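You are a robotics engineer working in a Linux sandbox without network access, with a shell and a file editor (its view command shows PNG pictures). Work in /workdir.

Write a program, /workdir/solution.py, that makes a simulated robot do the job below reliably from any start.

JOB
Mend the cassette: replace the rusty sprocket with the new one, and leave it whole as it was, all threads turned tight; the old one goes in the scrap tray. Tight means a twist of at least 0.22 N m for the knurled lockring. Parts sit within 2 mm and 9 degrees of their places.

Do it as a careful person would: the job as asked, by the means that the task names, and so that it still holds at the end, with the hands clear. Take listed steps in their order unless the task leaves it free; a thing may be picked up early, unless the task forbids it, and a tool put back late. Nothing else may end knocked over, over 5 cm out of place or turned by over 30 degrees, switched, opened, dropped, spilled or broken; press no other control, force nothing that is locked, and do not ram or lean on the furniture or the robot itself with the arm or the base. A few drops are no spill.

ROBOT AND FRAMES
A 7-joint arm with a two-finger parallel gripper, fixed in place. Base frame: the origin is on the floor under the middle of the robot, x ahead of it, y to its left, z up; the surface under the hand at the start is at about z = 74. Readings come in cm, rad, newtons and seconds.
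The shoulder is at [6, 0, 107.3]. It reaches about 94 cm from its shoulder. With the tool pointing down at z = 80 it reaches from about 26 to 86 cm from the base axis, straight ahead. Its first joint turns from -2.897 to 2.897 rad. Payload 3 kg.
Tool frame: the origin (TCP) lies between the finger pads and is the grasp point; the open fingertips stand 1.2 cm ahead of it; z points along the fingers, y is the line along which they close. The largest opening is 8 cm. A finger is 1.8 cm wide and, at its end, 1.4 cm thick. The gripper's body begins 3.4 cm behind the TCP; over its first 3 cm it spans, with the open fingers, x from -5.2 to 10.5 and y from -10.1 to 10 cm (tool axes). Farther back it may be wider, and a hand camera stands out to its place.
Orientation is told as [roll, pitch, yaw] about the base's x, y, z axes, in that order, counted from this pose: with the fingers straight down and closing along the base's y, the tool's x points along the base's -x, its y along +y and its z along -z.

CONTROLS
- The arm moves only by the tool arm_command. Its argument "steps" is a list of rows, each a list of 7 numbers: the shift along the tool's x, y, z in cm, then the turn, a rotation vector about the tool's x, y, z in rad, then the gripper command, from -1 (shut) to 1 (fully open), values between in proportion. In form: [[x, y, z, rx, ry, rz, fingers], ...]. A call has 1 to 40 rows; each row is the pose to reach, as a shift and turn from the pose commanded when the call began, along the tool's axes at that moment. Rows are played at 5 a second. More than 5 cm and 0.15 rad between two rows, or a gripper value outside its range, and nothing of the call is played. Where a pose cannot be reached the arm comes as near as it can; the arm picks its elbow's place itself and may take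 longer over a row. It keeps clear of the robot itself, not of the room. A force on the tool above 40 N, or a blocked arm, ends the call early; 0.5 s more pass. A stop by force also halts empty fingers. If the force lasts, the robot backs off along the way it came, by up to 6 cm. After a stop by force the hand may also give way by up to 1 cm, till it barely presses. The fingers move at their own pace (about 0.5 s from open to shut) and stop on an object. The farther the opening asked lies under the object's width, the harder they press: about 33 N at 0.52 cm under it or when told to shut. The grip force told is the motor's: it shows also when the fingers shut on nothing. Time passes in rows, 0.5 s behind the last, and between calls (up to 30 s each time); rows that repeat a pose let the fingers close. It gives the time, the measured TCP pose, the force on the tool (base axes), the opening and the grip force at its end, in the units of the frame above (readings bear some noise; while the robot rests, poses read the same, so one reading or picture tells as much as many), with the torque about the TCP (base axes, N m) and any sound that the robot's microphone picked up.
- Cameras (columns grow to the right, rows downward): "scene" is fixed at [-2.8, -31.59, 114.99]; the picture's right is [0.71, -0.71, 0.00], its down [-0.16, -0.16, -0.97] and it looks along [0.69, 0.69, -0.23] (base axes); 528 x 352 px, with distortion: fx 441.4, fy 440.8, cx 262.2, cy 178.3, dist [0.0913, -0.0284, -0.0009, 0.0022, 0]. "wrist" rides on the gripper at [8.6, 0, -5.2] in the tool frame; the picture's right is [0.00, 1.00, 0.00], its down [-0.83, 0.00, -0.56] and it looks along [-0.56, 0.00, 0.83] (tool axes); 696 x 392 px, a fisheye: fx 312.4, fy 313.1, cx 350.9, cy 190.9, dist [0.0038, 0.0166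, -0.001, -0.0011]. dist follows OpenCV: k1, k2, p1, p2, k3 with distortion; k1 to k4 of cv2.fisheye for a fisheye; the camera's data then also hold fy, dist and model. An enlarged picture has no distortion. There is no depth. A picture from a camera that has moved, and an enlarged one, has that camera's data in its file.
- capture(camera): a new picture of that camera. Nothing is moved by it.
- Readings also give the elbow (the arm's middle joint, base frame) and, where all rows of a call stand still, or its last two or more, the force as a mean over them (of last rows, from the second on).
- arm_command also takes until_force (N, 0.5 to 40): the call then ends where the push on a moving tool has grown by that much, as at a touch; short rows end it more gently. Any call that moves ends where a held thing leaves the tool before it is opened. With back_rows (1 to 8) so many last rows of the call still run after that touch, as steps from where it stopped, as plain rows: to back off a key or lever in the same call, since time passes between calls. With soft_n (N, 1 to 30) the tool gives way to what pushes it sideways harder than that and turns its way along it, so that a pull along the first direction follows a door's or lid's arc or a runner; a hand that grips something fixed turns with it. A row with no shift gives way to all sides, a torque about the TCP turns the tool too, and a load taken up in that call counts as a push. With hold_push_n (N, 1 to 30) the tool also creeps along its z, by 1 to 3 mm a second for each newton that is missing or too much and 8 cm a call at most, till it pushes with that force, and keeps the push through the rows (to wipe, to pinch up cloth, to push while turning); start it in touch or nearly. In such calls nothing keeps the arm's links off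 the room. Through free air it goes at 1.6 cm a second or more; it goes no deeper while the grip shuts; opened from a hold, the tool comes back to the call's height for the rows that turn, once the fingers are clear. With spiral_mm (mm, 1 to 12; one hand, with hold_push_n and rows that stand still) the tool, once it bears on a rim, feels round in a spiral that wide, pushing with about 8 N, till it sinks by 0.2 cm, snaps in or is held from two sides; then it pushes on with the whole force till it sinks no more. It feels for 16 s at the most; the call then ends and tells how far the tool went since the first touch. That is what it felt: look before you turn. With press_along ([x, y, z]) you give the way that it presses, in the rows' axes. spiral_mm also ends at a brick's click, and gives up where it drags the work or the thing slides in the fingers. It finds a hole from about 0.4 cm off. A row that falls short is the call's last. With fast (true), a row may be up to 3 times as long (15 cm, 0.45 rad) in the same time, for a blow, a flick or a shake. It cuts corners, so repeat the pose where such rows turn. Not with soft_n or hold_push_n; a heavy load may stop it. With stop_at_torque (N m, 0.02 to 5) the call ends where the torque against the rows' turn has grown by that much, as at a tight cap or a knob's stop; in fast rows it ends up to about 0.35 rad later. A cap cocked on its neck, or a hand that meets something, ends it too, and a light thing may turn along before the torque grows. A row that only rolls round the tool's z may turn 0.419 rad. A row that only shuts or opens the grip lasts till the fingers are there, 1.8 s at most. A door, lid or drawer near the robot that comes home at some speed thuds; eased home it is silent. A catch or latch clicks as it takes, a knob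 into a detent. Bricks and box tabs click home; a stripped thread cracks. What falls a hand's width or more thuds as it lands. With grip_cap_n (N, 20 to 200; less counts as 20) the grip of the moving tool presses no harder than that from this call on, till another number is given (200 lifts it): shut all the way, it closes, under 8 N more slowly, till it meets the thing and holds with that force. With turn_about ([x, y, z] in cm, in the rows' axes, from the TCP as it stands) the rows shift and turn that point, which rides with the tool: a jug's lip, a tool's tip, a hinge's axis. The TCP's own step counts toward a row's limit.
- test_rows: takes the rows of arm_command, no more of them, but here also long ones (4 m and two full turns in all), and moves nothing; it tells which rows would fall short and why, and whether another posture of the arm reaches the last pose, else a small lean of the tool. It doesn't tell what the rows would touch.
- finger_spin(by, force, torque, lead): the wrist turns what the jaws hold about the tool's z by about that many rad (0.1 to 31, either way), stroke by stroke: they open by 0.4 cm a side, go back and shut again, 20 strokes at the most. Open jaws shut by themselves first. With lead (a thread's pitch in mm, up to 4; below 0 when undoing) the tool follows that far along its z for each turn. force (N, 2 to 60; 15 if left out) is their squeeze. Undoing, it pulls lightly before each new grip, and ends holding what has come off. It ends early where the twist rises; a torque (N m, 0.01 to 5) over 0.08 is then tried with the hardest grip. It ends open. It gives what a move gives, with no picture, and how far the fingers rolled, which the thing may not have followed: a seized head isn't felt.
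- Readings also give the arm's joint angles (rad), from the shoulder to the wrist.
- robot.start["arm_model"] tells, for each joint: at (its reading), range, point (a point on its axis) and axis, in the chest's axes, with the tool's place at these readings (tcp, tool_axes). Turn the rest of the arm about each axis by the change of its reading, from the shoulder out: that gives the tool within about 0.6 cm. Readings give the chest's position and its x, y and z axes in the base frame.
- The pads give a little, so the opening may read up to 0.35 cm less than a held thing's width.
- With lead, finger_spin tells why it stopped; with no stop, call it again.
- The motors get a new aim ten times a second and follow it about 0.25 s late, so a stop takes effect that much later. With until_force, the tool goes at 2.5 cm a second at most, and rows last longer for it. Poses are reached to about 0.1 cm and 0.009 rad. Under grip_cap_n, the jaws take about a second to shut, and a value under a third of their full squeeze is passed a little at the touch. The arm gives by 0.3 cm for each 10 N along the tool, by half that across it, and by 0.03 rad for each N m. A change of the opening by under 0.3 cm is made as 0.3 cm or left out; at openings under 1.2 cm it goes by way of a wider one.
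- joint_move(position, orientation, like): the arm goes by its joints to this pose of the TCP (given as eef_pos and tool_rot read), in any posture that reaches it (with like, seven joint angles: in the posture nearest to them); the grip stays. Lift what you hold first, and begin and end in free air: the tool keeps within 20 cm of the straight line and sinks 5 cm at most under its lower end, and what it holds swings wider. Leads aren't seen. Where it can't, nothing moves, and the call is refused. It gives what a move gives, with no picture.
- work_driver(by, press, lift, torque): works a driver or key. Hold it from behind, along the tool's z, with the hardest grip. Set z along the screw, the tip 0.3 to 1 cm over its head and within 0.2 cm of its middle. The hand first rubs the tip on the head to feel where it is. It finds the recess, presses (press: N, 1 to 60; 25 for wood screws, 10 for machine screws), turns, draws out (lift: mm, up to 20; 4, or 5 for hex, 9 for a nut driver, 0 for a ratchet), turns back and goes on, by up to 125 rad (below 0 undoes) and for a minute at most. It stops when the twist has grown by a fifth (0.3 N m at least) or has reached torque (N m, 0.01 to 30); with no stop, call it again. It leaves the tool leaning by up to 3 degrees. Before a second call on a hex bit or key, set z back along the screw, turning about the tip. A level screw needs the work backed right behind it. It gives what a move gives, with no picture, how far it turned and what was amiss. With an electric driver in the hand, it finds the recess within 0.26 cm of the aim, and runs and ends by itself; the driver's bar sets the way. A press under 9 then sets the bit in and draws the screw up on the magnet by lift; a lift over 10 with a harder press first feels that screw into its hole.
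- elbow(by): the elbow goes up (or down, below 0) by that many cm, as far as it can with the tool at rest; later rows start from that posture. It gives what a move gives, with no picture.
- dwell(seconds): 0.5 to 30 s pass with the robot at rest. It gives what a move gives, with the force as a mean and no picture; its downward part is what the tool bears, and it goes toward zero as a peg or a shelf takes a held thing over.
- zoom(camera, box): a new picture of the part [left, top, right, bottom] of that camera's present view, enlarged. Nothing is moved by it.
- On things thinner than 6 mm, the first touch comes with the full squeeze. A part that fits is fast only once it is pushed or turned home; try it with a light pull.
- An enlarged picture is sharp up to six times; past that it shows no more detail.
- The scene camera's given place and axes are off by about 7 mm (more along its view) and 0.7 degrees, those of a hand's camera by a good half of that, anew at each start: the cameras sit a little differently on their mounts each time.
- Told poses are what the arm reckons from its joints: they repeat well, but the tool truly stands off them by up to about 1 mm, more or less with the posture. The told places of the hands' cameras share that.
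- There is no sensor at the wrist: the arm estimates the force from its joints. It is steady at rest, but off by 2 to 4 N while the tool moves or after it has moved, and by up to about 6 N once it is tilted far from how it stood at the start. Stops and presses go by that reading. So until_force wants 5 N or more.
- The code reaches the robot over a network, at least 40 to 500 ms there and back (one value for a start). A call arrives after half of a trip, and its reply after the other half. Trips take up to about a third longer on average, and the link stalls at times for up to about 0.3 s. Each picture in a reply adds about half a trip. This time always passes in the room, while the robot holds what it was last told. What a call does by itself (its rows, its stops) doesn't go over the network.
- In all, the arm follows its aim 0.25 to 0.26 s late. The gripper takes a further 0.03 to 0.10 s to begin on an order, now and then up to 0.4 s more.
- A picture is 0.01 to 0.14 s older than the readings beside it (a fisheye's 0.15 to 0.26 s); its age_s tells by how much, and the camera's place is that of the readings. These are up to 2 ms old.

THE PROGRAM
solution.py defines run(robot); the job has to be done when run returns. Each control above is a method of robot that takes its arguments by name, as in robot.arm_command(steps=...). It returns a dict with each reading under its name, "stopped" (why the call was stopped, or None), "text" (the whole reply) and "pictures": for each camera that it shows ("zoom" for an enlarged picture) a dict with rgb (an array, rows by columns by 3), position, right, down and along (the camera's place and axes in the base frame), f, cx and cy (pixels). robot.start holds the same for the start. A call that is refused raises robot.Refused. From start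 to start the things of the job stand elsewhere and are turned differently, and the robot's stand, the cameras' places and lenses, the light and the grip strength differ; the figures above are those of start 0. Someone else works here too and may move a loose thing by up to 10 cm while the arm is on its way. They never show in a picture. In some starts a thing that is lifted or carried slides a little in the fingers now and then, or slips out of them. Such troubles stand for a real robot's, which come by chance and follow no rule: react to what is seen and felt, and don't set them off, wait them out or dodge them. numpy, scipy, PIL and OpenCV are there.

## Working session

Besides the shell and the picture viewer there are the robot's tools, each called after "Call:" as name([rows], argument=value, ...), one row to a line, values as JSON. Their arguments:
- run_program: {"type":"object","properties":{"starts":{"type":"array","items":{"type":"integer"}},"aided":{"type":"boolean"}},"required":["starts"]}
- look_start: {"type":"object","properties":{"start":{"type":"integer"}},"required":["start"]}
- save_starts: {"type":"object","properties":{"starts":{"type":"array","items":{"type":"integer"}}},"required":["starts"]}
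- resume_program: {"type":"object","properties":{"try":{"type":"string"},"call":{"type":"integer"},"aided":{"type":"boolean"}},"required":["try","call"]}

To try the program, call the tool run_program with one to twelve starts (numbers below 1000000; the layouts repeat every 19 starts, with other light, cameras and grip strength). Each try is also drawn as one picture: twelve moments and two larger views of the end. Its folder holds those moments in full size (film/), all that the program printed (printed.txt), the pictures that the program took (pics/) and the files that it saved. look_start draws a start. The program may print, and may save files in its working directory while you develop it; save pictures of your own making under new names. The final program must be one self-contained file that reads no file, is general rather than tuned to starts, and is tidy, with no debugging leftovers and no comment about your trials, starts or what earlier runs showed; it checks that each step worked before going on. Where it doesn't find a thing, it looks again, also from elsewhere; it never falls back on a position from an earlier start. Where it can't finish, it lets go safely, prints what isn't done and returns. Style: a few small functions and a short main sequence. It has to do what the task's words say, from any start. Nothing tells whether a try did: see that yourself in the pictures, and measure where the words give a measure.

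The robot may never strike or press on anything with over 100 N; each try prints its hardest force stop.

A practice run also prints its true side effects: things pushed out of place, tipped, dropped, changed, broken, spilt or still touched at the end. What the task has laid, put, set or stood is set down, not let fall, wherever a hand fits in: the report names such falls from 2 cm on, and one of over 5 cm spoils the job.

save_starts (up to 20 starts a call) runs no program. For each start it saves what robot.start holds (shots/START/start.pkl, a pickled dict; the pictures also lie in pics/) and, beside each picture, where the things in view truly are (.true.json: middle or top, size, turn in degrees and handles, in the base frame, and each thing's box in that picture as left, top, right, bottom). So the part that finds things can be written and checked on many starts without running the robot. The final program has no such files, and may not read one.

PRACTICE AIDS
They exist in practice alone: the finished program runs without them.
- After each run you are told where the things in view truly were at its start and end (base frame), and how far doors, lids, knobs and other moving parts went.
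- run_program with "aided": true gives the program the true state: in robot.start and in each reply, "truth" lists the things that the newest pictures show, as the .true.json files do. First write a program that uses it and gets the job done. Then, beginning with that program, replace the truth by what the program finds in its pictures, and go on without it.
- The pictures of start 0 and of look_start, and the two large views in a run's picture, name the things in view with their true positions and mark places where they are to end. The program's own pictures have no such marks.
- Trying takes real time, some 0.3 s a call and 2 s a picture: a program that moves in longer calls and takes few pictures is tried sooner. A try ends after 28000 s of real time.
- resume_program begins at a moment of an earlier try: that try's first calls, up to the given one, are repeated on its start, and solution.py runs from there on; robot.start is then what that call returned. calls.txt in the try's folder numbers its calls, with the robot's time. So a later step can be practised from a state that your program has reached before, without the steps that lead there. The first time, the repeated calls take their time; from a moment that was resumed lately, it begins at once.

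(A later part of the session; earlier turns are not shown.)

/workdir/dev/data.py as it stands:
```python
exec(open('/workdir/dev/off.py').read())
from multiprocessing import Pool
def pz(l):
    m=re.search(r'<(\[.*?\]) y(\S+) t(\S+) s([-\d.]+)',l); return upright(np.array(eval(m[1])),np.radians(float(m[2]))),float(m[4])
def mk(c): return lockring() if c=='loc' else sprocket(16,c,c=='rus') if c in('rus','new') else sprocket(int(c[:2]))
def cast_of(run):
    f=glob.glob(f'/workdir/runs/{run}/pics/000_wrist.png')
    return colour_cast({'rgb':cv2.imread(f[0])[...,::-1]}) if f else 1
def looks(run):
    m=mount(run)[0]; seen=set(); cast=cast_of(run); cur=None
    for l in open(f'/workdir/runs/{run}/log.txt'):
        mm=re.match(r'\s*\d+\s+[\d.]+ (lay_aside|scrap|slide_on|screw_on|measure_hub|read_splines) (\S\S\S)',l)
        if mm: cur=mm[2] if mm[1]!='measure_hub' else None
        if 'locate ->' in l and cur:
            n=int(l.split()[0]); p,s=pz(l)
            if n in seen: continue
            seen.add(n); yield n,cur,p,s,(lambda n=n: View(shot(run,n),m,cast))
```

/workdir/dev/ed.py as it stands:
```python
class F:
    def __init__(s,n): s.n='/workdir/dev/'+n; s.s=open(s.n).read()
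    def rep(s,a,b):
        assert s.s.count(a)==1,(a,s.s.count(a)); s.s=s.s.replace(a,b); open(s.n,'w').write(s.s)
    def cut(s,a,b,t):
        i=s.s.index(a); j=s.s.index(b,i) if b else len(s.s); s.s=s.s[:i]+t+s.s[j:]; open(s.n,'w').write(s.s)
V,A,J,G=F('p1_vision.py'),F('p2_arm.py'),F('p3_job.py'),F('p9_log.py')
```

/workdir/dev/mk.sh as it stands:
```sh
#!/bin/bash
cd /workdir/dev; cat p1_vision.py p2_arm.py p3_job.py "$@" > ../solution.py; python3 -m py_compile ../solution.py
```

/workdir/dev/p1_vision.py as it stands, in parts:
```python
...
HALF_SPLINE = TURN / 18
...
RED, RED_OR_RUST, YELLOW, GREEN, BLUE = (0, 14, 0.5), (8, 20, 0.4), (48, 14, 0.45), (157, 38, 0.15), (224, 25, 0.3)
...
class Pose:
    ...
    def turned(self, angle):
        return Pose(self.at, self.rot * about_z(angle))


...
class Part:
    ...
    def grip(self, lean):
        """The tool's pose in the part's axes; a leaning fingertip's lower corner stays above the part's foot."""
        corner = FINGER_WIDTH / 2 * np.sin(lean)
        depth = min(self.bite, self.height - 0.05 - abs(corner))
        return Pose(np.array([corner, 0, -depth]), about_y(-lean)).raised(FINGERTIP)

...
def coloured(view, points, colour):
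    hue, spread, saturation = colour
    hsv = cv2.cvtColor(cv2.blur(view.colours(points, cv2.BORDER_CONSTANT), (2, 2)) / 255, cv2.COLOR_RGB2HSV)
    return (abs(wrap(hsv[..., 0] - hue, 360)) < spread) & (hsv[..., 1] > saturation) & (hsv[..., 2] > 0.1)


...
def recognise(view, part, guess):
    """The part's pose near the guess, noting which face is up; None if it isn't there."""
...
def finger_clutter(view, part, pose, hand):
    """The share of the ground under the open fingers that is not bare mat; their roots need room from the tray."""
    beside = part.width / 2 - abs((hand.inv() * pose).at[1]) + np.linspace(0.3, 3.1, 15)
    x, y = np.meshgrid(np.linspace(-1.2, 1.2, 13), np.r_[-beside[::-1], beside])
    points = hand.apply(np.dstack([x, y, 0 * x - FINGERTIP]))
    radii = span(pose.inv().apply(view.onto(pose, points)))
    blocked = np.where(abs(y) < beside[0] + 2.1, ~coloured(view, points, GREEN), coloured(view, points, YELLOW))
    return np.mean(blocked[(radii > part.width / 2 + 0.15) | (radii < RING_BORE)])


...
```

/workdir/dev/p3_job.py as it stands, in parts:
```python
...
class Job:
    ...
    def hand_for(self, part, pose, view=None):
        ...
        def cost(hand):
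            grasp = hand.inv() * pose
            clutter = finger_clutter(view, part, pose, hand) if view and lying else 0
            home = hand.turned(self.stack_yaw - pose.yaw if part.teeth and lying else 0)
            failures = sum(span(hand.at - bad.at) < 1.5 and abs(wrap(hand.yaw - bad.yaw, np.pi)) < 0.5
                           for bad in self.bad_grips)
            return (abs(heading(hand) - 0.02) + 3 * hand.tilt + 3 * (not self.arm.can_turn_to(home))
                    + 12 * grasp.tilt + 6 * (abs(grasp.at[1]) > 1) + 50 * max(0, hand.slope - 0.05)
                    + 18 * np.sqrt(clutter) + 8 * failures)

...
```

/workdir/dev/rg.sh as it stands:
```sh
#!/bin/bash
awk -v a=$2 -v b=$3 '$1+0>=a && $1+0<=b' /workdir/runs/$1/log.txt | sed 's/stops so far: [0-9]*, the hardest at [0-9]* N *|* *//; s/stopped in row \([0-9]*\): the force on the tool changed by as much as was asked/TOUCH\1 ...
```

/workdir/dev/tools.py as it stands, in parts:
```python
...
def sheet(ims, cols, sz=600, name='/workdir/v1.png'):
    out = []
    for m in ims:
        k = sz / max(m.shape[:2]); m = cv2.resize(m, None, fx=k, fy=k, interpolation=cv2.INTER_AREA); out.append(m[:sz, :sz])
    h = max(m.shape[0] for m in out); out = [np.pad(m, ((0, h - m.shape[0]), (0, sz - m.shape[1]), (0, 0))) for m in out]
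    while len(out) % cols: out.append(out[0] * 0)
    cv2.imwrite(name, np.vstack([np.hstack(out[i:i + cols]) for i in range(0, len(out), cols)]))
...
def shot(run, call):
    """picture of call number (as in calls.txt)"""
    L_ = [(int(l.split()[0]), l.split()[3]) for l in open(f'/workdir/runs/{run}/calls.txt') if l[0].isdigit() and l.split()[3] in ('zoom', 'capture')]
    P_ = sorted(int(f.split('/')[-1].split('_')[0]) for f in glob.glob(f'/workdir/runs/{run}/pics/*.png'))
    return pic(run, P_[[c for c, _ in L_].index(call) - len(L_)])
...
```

Call:
run_program(starts=[48,54,55,56,41,42])

```text
start 48: the program ran to its end; ended at 1006 s after 380 calls; force stops 0; side effects: none; picture: runs/033_start48/film.png
truly, at the start (base frame, cm): new sprocket middle [80.6, 14.4, 76.4], turned -90.0 degrees; fifteen tooth sprocket middle [74.6, 31.4, 88.9], turned -90.0 degrees; fourteen tooth sprocket middle [74.6, 31.4, 89.4], turned -90.0 degrees; thirteen tooth sprocket middle [74.6, 31.4, 89.8], turned -90.0 degrees; twelve tooth sprocket middle [74.6, 31.4, 90.3], turned -90.0 degrees; eleven tooth sprocket middle [74.6, 31.4, 90.8], turned -90.0 degrees; knurled lockring middle [74.6, 31.4, 91.2], turned -90.0 degrees; rusty sprocket middle [74.6, 31.4, 88.4], turned -90.0 degrees; scrap tray top [67.6, 7.4, 75.8], turned 90.0 degrees
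truly, at the end (base frame, cm): new sprocket middle [74.6, 31.4, 88.4], turned -90.0 degrees; fifteen tooth sprocket middle [74.6, 31.4, 88.9], turned -90.0 degrees; fourteen tooth sprocket middle [74.6, 31.4, 89.4], turned -90.0 degrees; thirteen tooth sprocket middle [74.6, 31.5, 89.8], turned -90.0 degrees; twelve tooth sprocket middle [74.6, 31.4, 90.3], turned -90.0 degrees; eleven tooth sprocket middle [74.6, 31.4, 90.8], turned -90.0 degrees; knurled lockring middle [74.6, 31.4, 91.2], turned 68.0 degrees; rusty sprocket middle [67.7, 7.3, 76.0], turned -160.0 degrees; scrap tray top [67.6, 7.4, 75.8], turned 90.0 degrees; scrap tray middle [67.6, 7.4, 76.8], turned -90.0 degrees; rear hub in its axle vice middle [74.6, 31.4, 83.7], turned -90.0 degrees; cassette work board middle [74.6, 31.4, 75.1], turned -90.0 degrees; cassette leaflet middle [102.0, 27.4, 87.3], turned -91.0 degrees
scrap, rusty sprocket: stopped in row 6: the held thing left the tool; the commanded pose is now the measured one
scrap, rusty sprocket: the fingers met something beside the rusty sprocket
 [380, 1005.9]

start 54: the program ran to its end; ended at 895 s after 376 calls; force stops 0; side effects: none; picture: runs/033_start54/film.png
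truly, at the start (base frame, cm): new sprocket middle [70.6, 14.4, 76.4], turned -90.0 degrees; fifteen tooth sprocket middle [64.6, 31.4, 88.9], turned -90.0 degrees; fourteen tooth sprocket middle [64.6, 31.4, 89.4], turned -90.0 degrees; thirteen tooth sprocket middle [64.6, 31.4, 89.8], turned -90.0 degrees; twelve tooth sprocket middle [64.6, 31.4, 90.3], turned -90.0 degrees; eleven tooth sprocket middle [64.6, 31.4, 90.8], turned -90.0 degrees; knurled lockring middle [64.6, 31.4, 91.2], turned -90.0 degrees; rusty sprocket middle [64.6, 31.4, 88.4], turned -90.0 degrees; scrap tray top [57.6, 7.4, 75.8], turned 90.0 degrees; scrap tray middle [57.6, 7.4, 76.8], turned -90.0 degrees
truly, at the end (base frame, cm): new sprocket middle [64.6, 31.4, 88.4], turned -90.0 degrees; fifteen tooth sprocket middle [64.6, 31.4, 88.9], turned -90.0 degrees; fourteen tooth sprocket middle [64.6, 31.4, 89.4], turned -89.0 degrees; thirteen tooth sprocket middle [64.6, 31.4, 89.8], turned -90.0 degrees; twelve tooth sprocket middle [64.6, 31.4, 90.3], turned -89.0 degrees; eleven tooth sprocket middle [64.6, 31.4, 90.8], turned -89.0 degrees; knurled lockring middle [64.6, 31.4, 91.2], turned 80.0 degrees; rusty sprocket middle [57.7, 7.4, 76.0], turned -100.0 degrees; scrap tray top [57.6, 7.4, 75.8], turned 90.0 degrees; scrap tray middle [57.6, 7.4, 76.8], turned -90.0 degrees; rear hub in its axle vice middle [64.6, 31.4, 83.7], turned -90.0 degrees; cassette work board middle [64.6, 31.4, 75.1], turned -90.0 degrees
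slide_on, new sprocket: stopped in row 3: the held thing left the tool; the commanded pose is now the measured one
slide_on, new sprocket: the new sprocket does not sit well in the fingers
slide_on, new sprocket: stopped in row 36: the force on the tool changed by as much as was asked; the commanded pose now lies on the row's line, as fa
 [376, 894.7]

start 55: the program ran to its end; ended at 833 s after 334 calls; force stops 0; side effects: none; picture: runs/033_start55/film.png
truly, at the start (base frame, cm): new sprocket middle [70.6, 14.4, 76.4], turned -90.0 degrees; fifteen tooth sprocket middle [64.6, 31.4, 88.9], turned -90.0 degrees; fourteen tooth sprocket middle [64.6, 31.4, 89.4], turned -90.0 degrees; thirteen tooth sprocket middle [64.6, 31.4, 89.8], turned -90.0 degrees; twelve tooth sprocket middle [64.6, 31.4, 90.3], turned -90.0 degrees; eleven tooth sprocket middle [64.6, 31.4, 90.8], turned -90.0 degrees; knurled lockring middle [64.6, 31.4, 91.2], turned -90.0 degrees; rusty sprocket middle [64.6, 31.4, 88.4], turned -90.0 degrees; scrap tray top [57.6, 7.4, 75.8], turned 90.0 degrees
truly, at the end (base frame, cm): new sprocket middle [64.6, 31.4, 88.4], turned -89.0 degrees; fifteen tooth sprocket middle [64.6, 31.4, 88.9], turned -89.0 degrees; fourteen tooth sprocket middle [64.6, 31.4, 89.4], turned -89.0 degrees; thirteen tooth sprocket middle [64.6, 31.4, 89.8], turned -90.0 degrees; twelve tooth sprocket middle [64.6, 31.4, 90.3], turned -90.0 degrees; eleven tooth sprocket middle [64.6, 31.4, 90.8], turned -90.0 degrees; knurled lockring middle [64.6, 31.4, 91.2], turned 75.0 degrees; rusty sprocket middle [57.7, 7.3, 76.0], turned -100.0 degrees; scrap tray top [57.6, 7.4, 75.8], turned 90.0 degrees; scrap tray middle [57.6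, 7.4, 76.8], turned -90.0 degrees; rear hub in its axle vice middle [64.6, 31.4, 83.7], turned -90.0 degrees; cassette work board middle [64.6, 31.4, 75.1], turned -90.0 degrees
lay_aside, 13-tooth sprocket: the 14-tooth sprocket comes along with it
 [334, 832.7]

start 56: the program ran to its end; ended at 834 s after 325 calls; force stops 0; side effects: none; picture: runs/033_start56/film.png
truly, at the start (base frame, cm): new sprocket middle [70.6, 14.4, 76.4], turned -90.0 degrees; fifteen tooth sprocket middle [64.6, 31.4, 88.9], turned -90.0 degrees; fourteen tooth sprocket middle [64.6, 31.4, 89.4], turned -90.0 degrees; thirteen tooth sprocket middle [64.6, 31.4, 89.8], turned -90.0 degrees; twelve tooth sprocket middle [64.6, 31.4, 90.3], turned -90.0 degrees; eleven tooth sprocket middle [64.6, 31.4, 90.8], turned -90.0 degrees; knurled lockring middle [64.6, 31.4, 91.2], turned -90.0 degrees; rusty sprocket middle [64.6, 31.4, 88.4], turned -90.0 degrees; scrap tray top [57.6, 7.4, 75.8], turned 90.0 degrees
truly, at the end (base frame, cm): new sprocket middle [64.6, 31.4, 88.4], turned -90.0 degrees; fifteen tooth sprocket middle [64.6, 31.5, 88.9], turned -90.0 degrees; fourteen tooth sprocket middle [64.6, 31.5, 89.4], turned -90.0 degrees; thirteen tooth sprocket middle [64.6, 31.5, 89.8], turned -90.0 degrees; twelve tooth sprocket middle [64.6, 31.4, 90.3], turned -90.0 degrees; eleven tooth sprocket middle [64.6, 31.4, 90.8], turned -90.0 degrees; knurled lockring middle [64.6, 31.4, 91.2], turned 82.0 degrees; rusty sprocket middle [57.6, 7.4, 76.0], turned -100.0 degrees; scrap tray top [57.6, 7.4, 75.8], turned 90.0 degrees; scrap tray middle [57.6, 7.4, 76.8], turned -90.0 degrees; rear hub in its axle vice middle [64.6, 31.4, 83.7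], turned -90.0 degrees; cassette work board middle [64.6, 31.4, 75.1], turned -90.0 degrees
 [325, 833.5]

start 41: the program ran to its end; ended at 970 s after 352 calls; force stops 0; side effects: none; picture: runs/033_start41/film.png
truly, at the start (base frame, cm): new sprocket middle [70.6, 14.4, 76.4], turned -90.0 degrees; fifteen tooth sprocket middle [64.6, 31.4, 88.9], turned -90.0 degrees; fourteen tooth sprocket middle [64.6, 31.4, 89.4], turned -90.0 degrees; thirteen tooth sprocket middle [64.6, 31.4, 89.8], turned -90.0 degrees; twelve tooth sprocket middle [64.6, 31.4, 90.3], turned -90.0 degrees; eleven tooth sprocket middle [64.6, 31.4, 90.8], turned -90.0 degrees; knurled lockring middle [64.6, 31.4, 91.2], turned -90.0 degrees; rusty sprocket middle [64.6, 31.4, 88.4], turned -90.0 degrees; scrap tray top [57.6, 7.4, 75.8], turned 90.0 degrees; scrap tray middle [57.6, 7.4, 76.8], turned -90.0 degrees
truly, at the end (base frame, cm): new sprocket middle [64.6, 31.4, 88.4], turned -89.0 degrees; fifteen tooth sprocket middle [64.6, 31.4, 88.9], turned -90.0 degrees; fourteen tooth sprocket middle [64.6, 31.4, 89.4], turned -90.0 degrees; thirteen tooth sprocket middle [64.6, 31.4, 89.8], turned -90.0 degrees; twelve tooth sprocket middle [64.6, 31.4, 90.3], turned -90.0 degrees; eleven tooth sprocket middle [64.6, 31.4, 90.8], turned -90.0 degrees; knurled lockring middle [64.6, 31.4, 91.2], turned 81.0 degrees; rusty sprocket middle [57.6, 7.4, 76.0], turned 180.0 degrees; scrap tray top [57.6, 7.4, 75.8], turned 90.0 degrees; scrap tray middle [57.6, 7.4, 76.8], turned -90.0 degrees; rear hub in its axle vice middle [64.6, 31.4, 83.7], turned -90.0 degrees; cassette work board middle [64.6, 31.4, 75.1], turned -90.0 degrees
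scrap, rusty sprocket: stopped in row 4: the held thing left the tool; the commanded pose is now the measured one
 [352, 970.2]

start 42: the program ran to its end; ended at 872 s after 330 calls; force stops 0; side effects: none; picture: runs/033_start42/film.png
truly, at the start (base frame, cm): new sprocket middle [70.6, 9.4, 76.4], turned -90.0 degrees; fifteen tooth sprocket middle [64.6, 26.4, 88.9], turned -90.0 degrees; fourteen tooth sprocket middle [64.6, 26.4, 89.4], turned -90.0 degrees; thirteen tooth sprocket middle [64.6, 26.4, 89.8], turned -90.0 degrees; twelve tooth sprocket middle [64.6, 26.4, 90.3], turned -90.0 degrees; eleven tooth sprocket middle [64.6, 26.4, 90.8], turned -90.0 degrees; knurled lockring middle [64.6, 26.4, 91.2], turned -90.0 degrees; rusty sprocket middle [64.6, 26.4, 88.4], turned -90.0 degrees; scrap tray top [57.6, 2.4, 75.8], turned 90.0 degrees
truly, at the end (base frame, cm): new sprocket middle [64.6, 26.5, 88.4], turned -90.0 degrees; fifteen tooth sprocket middle [64.6, 26.4, 88.9], turned -90.0 degrees; fourteen tooth sprocket middle [64.5, 26.5, 89.4], turned -90.0 degrees; thirteen tooth sprocket middle [64.6, 26.4, 89.8], turned -90.0 degrees; twelve tooth sprocket middle [64.6, 26.5, 90.3], turned -90.0 degrees; eleven tooth sprocket middle [64.6, 26.5, 90.8], turned -90.0 degrees; knurled lockring middle [64.6, 26.5, 91.2], turned 80.0 degrees; rusty sprocket middle [57.7, 2.5, 76.0], turned -101.0 degrees; scrap tray top [57.6, 2.4, 75.8], turned 90.0 degrees; scrap tray middle [57.6, 2.4, 76.8], turned -90.0 degrees; rear hub in its axle vice middle [64.6, 26.5, 83.7], turned -90.0 degrees; cassette work board middle [64.6, 26.4, 75.1], turned -90.0 degrees
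 [330, 871.5]
```

```bash
cd /workdir/dev; mkdir -p old5; cp p1_vision.py p2_arm.py p3_job.py p9_log.py old5/; grep -h '!!' ../runs/033_start54/log.txt | cut -c1-160; grep -h confirm ../runs/033_start*/log.txt | grep -v '!!' | awk '{print $4}' | sort | tr '\n' ' '; echo; n=$(grep -h '!!' ../runs/033_start54/log.txt | head -1 | awk '{print $1}'); ./rg.sh 033_start54 $((n-6)) $((n+52)) 170
```

```text
 167  401.3  !! Retry in slide_on: stopped in row 3: the held thing left the tool; the commanded pose is now the measured one
 183  432.1   !! Retry in see_held: the new sprocket does not sit well in the fingers
 201  483.8   !! Retry in grip: stopped in row 36: the force on the tool changed by as much as was asked; the commanded pose now lies on the row's line, as far 
0.67 0.78 0.79 0.85 0.85 0.86 0.86 0.87 0.87 0.88 0.91 0.93 0.93 0.93 0.93 0.93 0.94 0.94 0.94 0.94 0.94 0.95 0.95 0.96 0.96 0.96 0.97 0.97 0.97 0.98 0.98 0.98 0.99 0.99 0.99 0.99 0.99 0.99 0.99 0.99 0.99 0.99 0.99 0.99 0.99 1.00 1.00 
161 . 5 [70.6,14.26,95.78] [0.876] F[0.2,-1.4,0.8] Tz0.2 op7.6 g0.1 
162 . 36 {'uf': 12} [70.54,14.31,79.01] [0.873] F[0.0,-0.9,0.6] Tz0.22 op7.6 g0.1 
163 confirm 0.96 <[70.6,14.27,76.66] y-90.0 t0.3 s0.95>
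164 . 5 {'uf': 8} [70.56,14.19,77.54] [0.873] F[-0.2,-2.6,0.6] Tz0.28 op7.6 g0.0 
165 . 2 [70.56,14.19,77.55] [0.871] F[-1.4,-2.8,1.2] Tz0.39 op6.51 g34.5 
165 grip -> <[70.57,14.24,77.53] y50.0 t0.4 s0.00>
166 . 7 [70.51,14.21,95.72] [0.869] F[-0.3,0.1,-0.2] Tz0.1 op6.51 g33.5 
167 . 9 [68.88,19.28,96.59] [0.874] F[-0.7,-1.2,0.0] Tz0.14 op0.0 g26.6 heard: thud | stopped in row 3: the held thing left the tool
167 !! Retry in slide_on: stopped in row 3: the held thing left the tool; the commanded pose is now the measured one
167 empty_hand new sprocket
168 . 2 [68.88,19.27,96.58] [0.874] F[-0.7,-1.1,0.1] Tz0.14 op0.8 g0.2 
169 . 4 [68.86,19.31,99.58] [0.874] F[1.1,-1.6,-1.1] Tz-0.12 op0.8 g0.1 
169 slide_on new sprocket
169 see_lying new sprocket <[68.88,19.28,75.83] y-89.9 t0.0 s0.00>
170 . 5 [68.88,19.25,95.74] [1.573] F[-0.4,-1.8,0.5] Tz0.04 op0.8 g0.1 
171 . 28 {'uf': 12} [68.85,19.3,83.17] [1.571] F[0.6,-0.7,-0.3] Tz0.24 op0.8 g0.0 
172 locate -> <[65.6,19.83,75.95] y-140.5 t2.0 s0.92> new like 0.93
172 locate -> <[65.6,19.82,75.96] y-140.5 t2.1 s0.91> new flipped like 0.65
172 recognise -> <[65.6,19.83,75.95] y-140.5 t2.0 s0.92>
172 grip new sprocket <[65.6,19.83,75.95] y-140.5 t2.0 s0.92>
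173 . 5 [68.82,19.3,95.75] [1.571] F[-1.0,-1.2,1.2] Tz0.07 op2.79 g0.1 
174 . 4 [68.36,21.24,95.67] [0.031,0.003,2.086] F[-0.3,-3.1,0.2] Tz0.0 op2.79 g0.1 
175 . 37 {'uf': 12} [67.72,21.1,78.18] [0.038,-0.002,2.082] F[-1.1,-0.4,-0.2] Tz0.19 op2.79 g0.0 
176 confirm 0.87 <[65.58,19.9,75.92] y-140.5 t1.9 s0.80>
177 . 5 {'uf': 8} [67.66,21.09,76.72] [0.04,0.0,2.082] F[0.9,-0.6,-0.4] Tz0.3 op2.79 g0.0 
178 . 1 [67.74,20.98,76.75] [0.03,-0.002,2.091] F[-1.0,-0.6,0.0] Tz0.28 op2.79 g0.0 
179 . 2 [67.75,20.94,76.71] [0.031,-0.009,2.091] F[-0.8,-1.1,-2.0] Tz0.16 op1.68 g34.4 
179 grip -> <[67.71,21.02,76.7] y119.5 t2.0 s0.00>
180 . 7 [68.36,21.17,95.69] [0.033,-0.011,2.091] F[-1.0,-1.3,-2.5] Tz0.16 op1.68 g33.8 
181 . 9 [64.62,31.35,98.61] [2.968] F[0.7,-1.6,-0.8] Tz0.08 op1.68 g34.0 
182 see_hub -> <[64.68,31.27,91.71] y0.0 t0.0 s0.65>
183 locate -> <[64.47,28.87,97.78] y-84.7 t0.9 s0.69> new like 0.77
183 locate -> <[64.46,28.87,97.78] y-84.7 t0.9 s0.69> new flipped like 0.54
183 recognise -> <[64.47,28.87,97.78] y-84.7 t0.9 s0.69>
183 !! Retry in see_held: the new sprocket does not sit well in the fingers
183 empty_hand new sprocket
183 park new sprocket
184 . 24 [52.69,31.14,95.76] [0.009] F[1.7,-1.1,-0.2] Tz0.17 op1.68 g34.0 
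186 . 11 [56.64,7.29,95.68] [-0.005] F[-1.1,-2.0,0.0] Tz0.06 op1.68 g34.2 
188 . 14 [54.46,-4.33,95.68] [1.569] F[-0.8,-0.9,-0.3] Tz-0.02 op1.68 g33.6 
189 set_down new sprocket <[54.68,-3.53,75.36] y90.0 t0.0 s0.00>
190 . 1 [57.17,-3.19,95.69] [1.578] F[-1.7,-1.9,-0.2] Tz0.07 op1.68 g34.3 
191 . 38 {'uf': 12} [57.04,-3.31,77.72] [1.567] F[1.6,-2.5,0.4] Tz0.2 op1.68 g33.8 
192 . 19 {'uf': 5} [57.07,-3.31,76.76] [1.567] F[-2.3,-0.8,0.5] Tz0.19 op1.68 g34.1 TOUCH13
193 . 2 [57.07,-3.32,76.76] [1.567] F[-1.5,-0.9,-0.6] Tz0.21 op2.39 g0.0 
194 . 3 [57.07,-3.25,79.76] [1.567] F[-0.2,-1.6,-0.8] Tz0.03 op2.39 g0.0 
194 slide_on new sprocket
194 see_lying new sprocket <[54.68,-3.53,75.83] y-164.8 t0.0 s0.00>
195 . 6 [57.05,-3.27,95.69] [1.569] F[0.0,-1.7,-1.0] Tz0.04 op2.39 g0.1 
196 . 12 [54.73,-3.54,95.73] [-0.085] F[0.8,-2.2,-0.7] Tz0.21 op2.39 g0.0 
197 . 28 {'uf': 12} [54.68,-3.5,83.16] [-0.08] F[-0.7,-0.2,0.7] Tz0.2 op2.39 g0.1 
198 locate -> <[54.59,-3.51,75.95] y-165.1 t0.3 s0.87> new like 0.93
198 locate -> <[54.57,-3.51,75.98] y-142.6 t0.3 s0.87> new flipped like 0.63
198 recognise -> <[54.59,-3.51,75.95] y-165.1 t0.3 s0.87>
198 grip new sprocket <[54.59,-3.51,75.95] y-165.1 t0.3 s0.87>
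199 . 5 [54.66,-3.57,95.74] [-0.08] F[-1.8,-0.8,0.2] Tz0.01 op7.56 g0.0 
200 . 5 [54.65,-3.52,95.66] [0.609] F[-1.1,-1.2,1.2] Tz0.07 op7.56 g0.0 
201 . 37 {'uf': 12} [54.67,-3.47,79.28] [0.014,-0.002,0.608] F[-1.8,-1.3,2.1] Tz0.17 op7.58 g0.3 TOUCH36
201 !! Retry in grip: TOUCH36; the commanded pose now lies on the row's line,as far along as the tool got
201 empty_hand new sprocket
202 . 2 [54.67,-3.47,79.29] [0.012,-0.002,0.608] F[-1.7,-1.1,2.0] Tz0.19 op7.58 g0.6 
203 . 3 [54.63,-3.48,82.24] [0.607] F[0.3,-1.1,1.2] Tz-0.04 op7.56 g0.0 
203 slide_on new sprocket
203 see_lying new sprocket <[54.59,-3.51,75.95] y-165.1 t0.3 s0.87>
204 . 5 [54.68,-3.47,95.73] [0.607] F[0.3,-0.7,-0.7] Tz0.0 op7.56 g0.0 
205 . 5 [54.68,-3.46,95.75] [-0.096] F[0.7,-1.8,-0.4] Tz-0.06 op7.56 g0.1 
206 . 27 {'uf': 12} [54.67,-3.51,83.21] [-0.082] F[-1.1,-2.2,0.2] Tz0.19 op7.56 g0.0 
207 locate -> <[54.6,-3.5,75.94] y-165.1 t0.3 s0.97> new like 0.96
207 locate -> <[54.58,-3.5,75.96] y172.4 t0.3 s0.97> new flipped like 0.67
207 recognise -> <[54.6,-3.5,75.94] y-165.1 t0.3 s0.97>
207 grip new sprocket <[54.6,-3.5,75.94] y-165.1 t0.3 s0.97>
208 . 5 [54.7,-3.45,95.8] [-0.082] F[0.5,-0.2,0.1] Tz0.04 op7.56 g0.1 
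209 . 8 [54.6,-3.55,95.67] [-1.14] F[0.7,-2.3,0.3] Tz0.12 op7.56 g0.2 
210 . 37 {'uf': 12} [54.61,-3.53,78.25] [-1.136] F[1.1,-2.4,0.3] Tz0.32 op7.56 g0.1 
211 confirm 0.93 <[54.66,-3.49,75.89] y-165.1 t0.3 s0.89>
212 . 5 {'uf': 8} [54.66,-3.53,76.77] [-1.136] F[-0.8,0.1,0.3] Tz0.33 op7.56 g0.0 
213 . 2 [54.65,-3.53,76.77] [-1.136] F[-0.9,0.1,0.3] Tz0.32 op6.51 g33.9 
213 grip -> <[54.61,-3.5,76.77] y-65.1 t0.3 s0.00>
214 . 7 [54.54,-3.54,95.7] [-1.134] F[0.6,-2.0,-0.4] Tz0.03 op6.51 g33.5 
215 . 15 [64.75,31.26,98.77] [0.176] F[-0.4,-1.7,-0.4] Tz0.08 op6.51 g34.9 
216 see_hub -> <[64.64,31.28,91.71] y0.1 t0.0 s0.74>
217 locate -> <[64.73,31.23,97.9] y-90.0 t0.4 s0.73> new like 0.84
217 locate -> <[64.73,31.23,97.9] y-90.0 t0.3 s0.73> new flipped like 0.55
217 recognise -> <[64.73,31.23,97.9] y-90.0 t0.4 s0.73>
217 see_held -> <[-0.03,-0.03,-0.87] y-100.0 t0.1 s0.00>
218 . 9 [64.63,31.32,92.66] [0.185] F[0.5,-0.7,0.6] Tz0.27 op6.51 g33.9 
219 locate -> <[64.63,31.3,91.79] y-89.5 t0.3 s0.77> new like 0.88
219 locate -> <[64.63,31.3,91.79] y-89.5 t0.4 s0.77> new flipped like 0.59
219 recognise -> <[64.63,31.3,91.79] y-89.5 t0.3 s0.77>
219 see_held -> <[-0.0,-0.02,-0.87] y-100.1 t0.1 s0.00>
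```

```bash
cd /workdir/dev; python3 - <<'E'
exec(open('tools.py').read())
ims=[shot('033_start54',n)['rgb'][...,::-1].copy() for n in (185,187,189,198)]
sheet(ims,2,640)
E
```

```text
(no output)
```

View /workdir/v1.png

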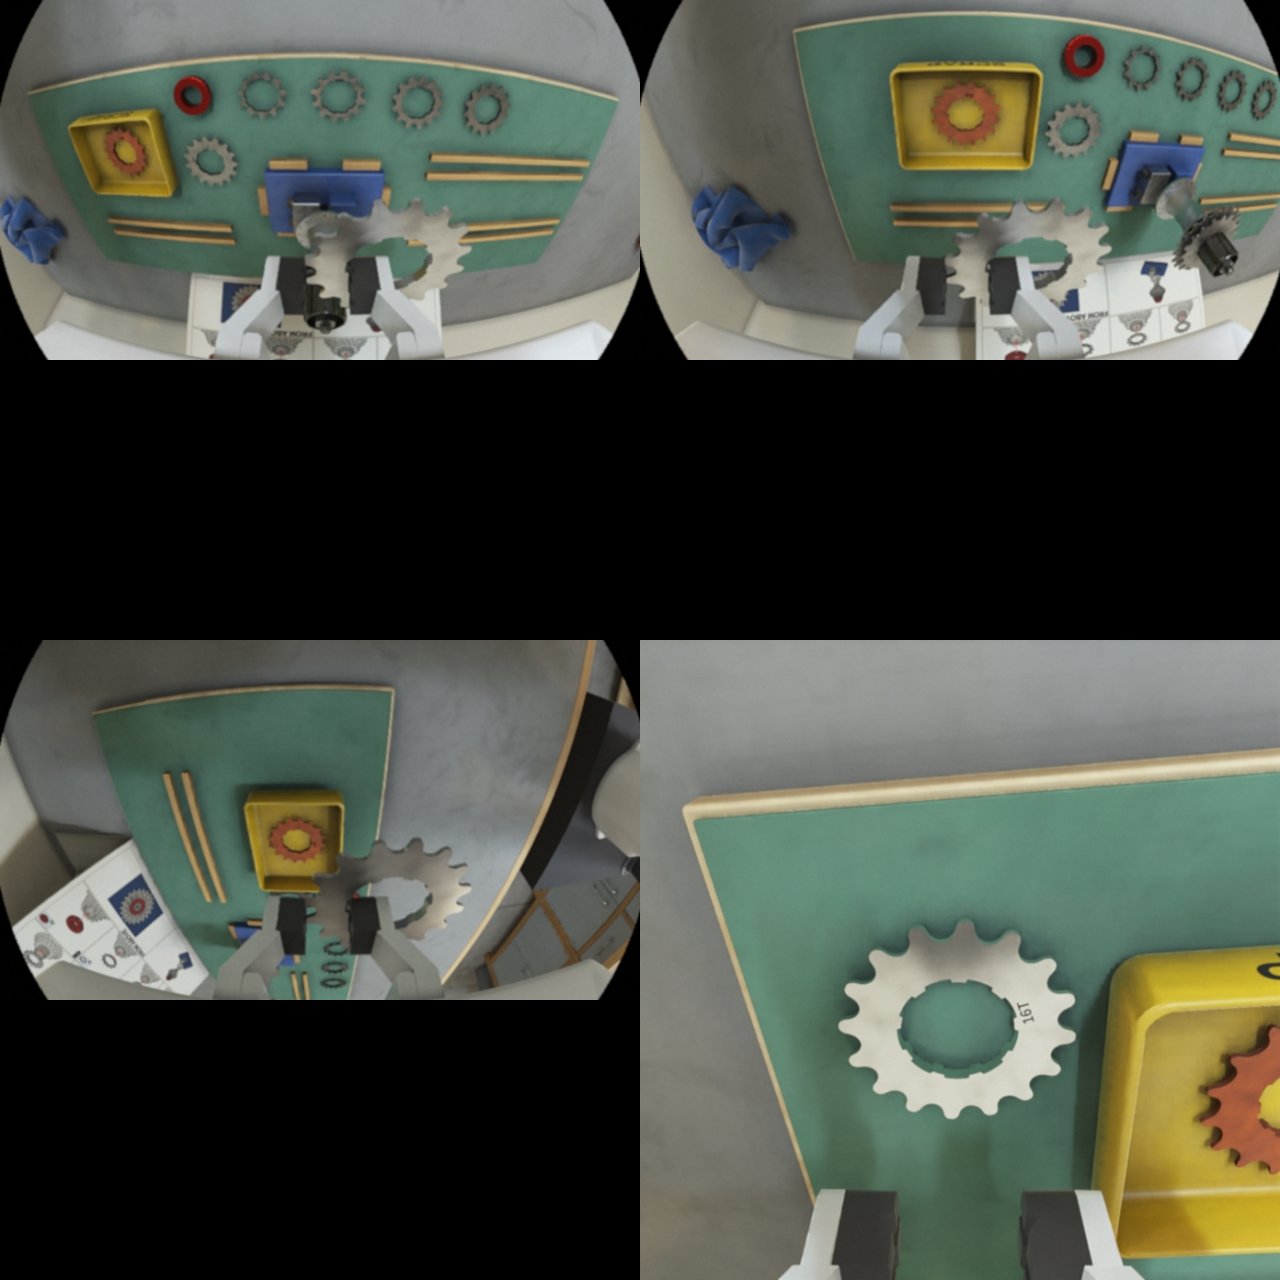

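```bash
cd /workdir/dev; n=$(grep -h '!!' ../runs/033_start48/log.txt | head -1 | awk '{print $1}'); ./rg.sh 033_start48 $((n-1)) $((n+38)) 150 | grep -v locate
```

```text
147 . 18 {'uf': 25} [74.56,31.42,93.79] [0.187] F[1.4,-0.7,-0.2] Tz-0.09 op6.5 g35.9 
147 find_tray 
148 . 12 [65.39,17.64,96.74] [0.077] F[2.5,-0.3,-0.4] Tz-0.1 op0.0 g24.4 heard: thud | stopped in row 6: the held thing left the tool
148 !! Retry in find_tray: stopped in row 6: the held thing left the tool; the commanded pose is now the measured one
148 empty_hand rusty sprocket
149 . 2 [65.39,17.64,96.75] [0.077] F[2.4,-1.0,-0.4] Tz-0.13 op0.8 g0.1 
150 . 4 [65.38,17.65,99.8] [0.077] F[-1.0,-0.9,-0.3] Tz-0.05 op0.8 g0.1 
150 scrap rusty sprocket
150 in_tray rusty sprocket
150 find_tray 
151 . 7 [58.59,7.41,98.68] [0.002] F[1.1,1.2,-0.3] Tz-0.05 op0.8 g0.0 
152 spot_tray -> <[67.65,7.34,75.41] y90.0 t0.0 s1.00>
152 find_tray -> <[67.65,7.34,75.81] y0.0 t0.0 s0.00>
153 . 6 [67.68,7.29,95.78] [0.002] F[0.4,0.2,1.1] Tz-0.01 op0.8 g0.1 
154 in_tray -> False
154 see_lying rusty sprocket <[65.39,17.64,75.88] y-95.6 t0.0 s0.00>
155 . 4 [65.45,17.65,95.73] [0.073] F[0.0,-0.3,0.3] Tz-0.09 op0.8 g0.0 
156 . 28 {'uf': 12} [65.39,17.64,83.28] [0.073] F[0.4,1.9,0.3] Tz0.02 op0.8 g0.0 
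158 . 5 [65.32,17.63,95.75] [0.073] F[0.0,-1.7,1.0] Tz-0.02 op0.8 g0.0 
159 . 5 [72.42,17.62,98.74] [0.002] F[-0.4,0.3,-0.3] Tz-0.05 op0.8 g0.0 
161 . 18 [61.26,23.3,98.77] [2.204] F[1.0,0.4,1.1] Tz-0.1 op0.8 g0.1 
163 . 18 [62.6,31.43,95.77] [-0.003] F[0.8,-1.1,0.7] Tz-0.03 op0.8 g0.0 
164 match -> <[79.59,14.92,77.48] y-89.7 t0.0 s0.69>
164 match -> <[80.49,14.33,76.68] y-89.7 t0.0 s0.78>
164 match -> <[81.39,13.73,75.88] y-89.7 t0.0 s0.81>
164 match -> <[83.0,12.64,74.48] y-89.7 t0.0 s0.61>
164 see_lying rusty sprocket <[81.39,13.73,75.88] y-89.7 t0.0 s0.81>
165 . 9 [81.44,13.67,95.86] [0.183] F[0.5,-0.5,1.4] Tz-0.08 op0.8 g0.1 
166 . 28 {'uf': 12} [81.33,13.83,83.23] [0.183] F[-0.2,-0.4,0.7] Tz-0.06 op0.8 g0.0 
168 . 5 [81.46,13.83,95.74] [0.175] F[0.5,0.2,-0.5] Tz-0.05 op0.8 g0.0 
169 . 4 [81.46,12.52,98.76] [0.002] F[0.3,0.4,-0.4] Tz0.01 op0.8 g0.0 
171 . 18 [77.3,19.37,98.8] [2.201] F[-0.1,0.0,1.3] Tz0.05 op0.8 g0.2 
173 . 18 [66.52,7.43,95.78] [-0.002] F[0.7,-0.5,2.4] Tz0.02 op0.8 g0.1 
174 match -> <[65.63,22.23,77.48] y-96.5 t0.0 s0.43>
174 match -> <[65.93,22.74,76.68] y-96.5 t0.0 s0.58>
174 match -> <[66.13,23.14,75.88] y-96.5 t0.0 s0.68>
174 match -> <[66.62,24.04,74.48] y-96.5 t0.0 s0.62>
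174 see_lying rusty sprocket <[66.13,23.14,75.88] y-96.5 t0.0 s0.68>
175 . 6 [66.14,23.16,95.77] [0.41] F[-0.1,-0.5,0.9] Tz-0.1 op0.8 g0.1 
176 . 28 {'uf': 12} [66.17,23.15,83.18] [0.417] F[0.8,-1.1,-0.6] Tz-0.04 op0.8 g0.1 
177 recognise -> <[66.17,23.11,76.04] y-97.5 t0.4 s0.73>
177 grip rusty sprocket <[66.17,23.11,76.04] y-97.5 t0.4 s0.73>
178 . 5 [66.12,23.06,95.78] [0.417] F[0.9,0.4,0.3] Tz-0.09 op7.6 g0.1 
179 . 3 [66.39,23.1,95.75] [0.74] F[1.4,-0.5,-1.0] Tz0.05 op7.6 g0.1 
180 . 37 {'uf': 12} [66.1,23.04,78.35] [0.004,0.011,0.738] F[0.0,0.8,1.1] Tz0.04 op7.6 g0.0 
181 confirm 0.79 <[66.15,23.09,76.09] y-97.5 t0.0 s0.71>
182 . 5 {'uf': 8} [66.27,23.12,77.09] [0.745] F[0.6,-0.8,4.9] Tz-0.04 op7.58 g0.1 
182 !! Retry in grip: the fingers met something beside the rusty sprocket
182 empty_hand rusty sprocket
183 . 2 [66.26,23.12,77.09] [0.745] F[0.6,-0.7,5.1] Tz-0.03 op7.58 g0.1 
184 . 4 [66.17,23.16,79.88] [0.747] F[-0.4,0.6,0.6] Tz0.07 op7.6 g0.0 
184 scrap rusty sprocket
184 in_tray rusty sprocket
184 find_tray 
185 . 6 [66.26,23.08,95.81] [0.746] F[-0.8,0.3,0.0] Tz0.09 op7.6 g0.0 
186 . 8 [58.58,7.38,98.69] [-0.002] F[1.0,-0.8,1.0] Tz-0.13 op7.6 g0.1 
```

```bash
cd /workdir/dev; grep -ho 'heard: [a-z, ]*' ../runs/03*/log.txt | sort | uniq -c; cat > /tmp/e.py <<'E'
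import sys; sys.path.insert(0,'/workdir/dev')
from ed import *
V.rep("np.linspace(-1.2, 1.2, 13), np.r_[-beside","np.linspace(-2, 2, 21), np.r_[-beside")
V.rep('''    blocked = np.where(abs(y) < beside[0] + 2.1, ~coloured(view, points, GREEN), coloured(view, points, YELLOW))
''','''    tips = (abs(x) < 1.3) & (abs(y) < beside[0] + 2.1)
    blocked = np.where(tips, ~coloured(view, points, GREEN), coloured(view, points, YELLOW))
''')
J.rep("18 * np.sqrt(clutter)","24 * np.sqrt(clutter)")
E
python3 /tmp/e.py && ./mk.sh p9_log.py && cat off.py | head -20; cat > t20.py <<'E'
exec(open('data.py').read())
for run,n,c in (('033_start54',198,'new'),('033_start48',177,'rus'),('033_start54',172,'new')):
    for k,cur,p,s,v in looks(run):
        if k==n:
            v=v(); part=mk(c); p=recognise(v,part,p)
            print(run,n,[(round(h.yaw,2),round(float(finger_clutter(v,part,p,h)),3)) for h in sorted((p.turned(k*HALF_SPLINE)*part.grip(0) for k in range(18)),key=lambda h:h.yaw) if abs(h.yaw)<1.6].__repr__().replace('np.float64',''))
E
python3 t20.py
```

```text
      1 heard: thud
      8 heard: thud 
exec(open('/workdir/dev/tools.py').read()); exec(open('/workdir/dev/p2_arm.py').read()); exec(open('/workdir/dev/p3_job.py').read())
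M5=np.array([-0.0363, -0.26738, 0.15611, -0.00334, 0.00168, -0.0025]); H5=np.array([64.538, 31.428, 91.75])
class FR:
    start=pickle.load(open('/workdir/shots/5/start.pkl','rb'))
def fake(hub=H5,m=M5):
    ring, stack = lockring(), [sprocket(teeth) for teeth in range(11, 16)]
    rusty, new = sprocket(16, "rusty sprocket", True), sprocket(16, "new sprocket")
    job=Job(FR,[ring,*stack,rusty,new]); job.hub=upright(hub); job.stack_yaw=-1.566; job.arm.mount=m
    return job
def put(job,at,yaw=0):
    j=list(FR.start['joint angles']); j[6]=np.arctan2(at[1],at[0]-6)-yaw
    job.arm.state={**FR.start,'eef_pos':list(at),'tool_rot':[0,0,yaw],'joint angles':j}
033_start54 198 [((-1.49), 0.003), ((-1.14), 0.002), ((-0.79), 0.122), ((-0.44), 0.296), ((-0.09), 0.365), ((0.26), 0.219), ((0.61), 0.035), ((0.96), 0.003), ((1.31), 0.002)]
033_start48 177 [((-1.35), 0.083), ((-1.0), 0.224), ((-0.65), 0.261), ((-0.31), 0.064), ((0.04), 0.115), ((0.39), 0.14), ((0.74), 0.112), ((1.09), 0.135), ((1.44), 0.078)]
033_start54 172 [((-1.41), 0.186), ((-1.06), 0.149), ((-0.71), 0.042), ((-0.36), 0.1), ((-0.01), 0.215), ((0.34), 0.198), ((0.69), 0.192), ((1.04), 0.187), ((1.39), 0.257)]
```

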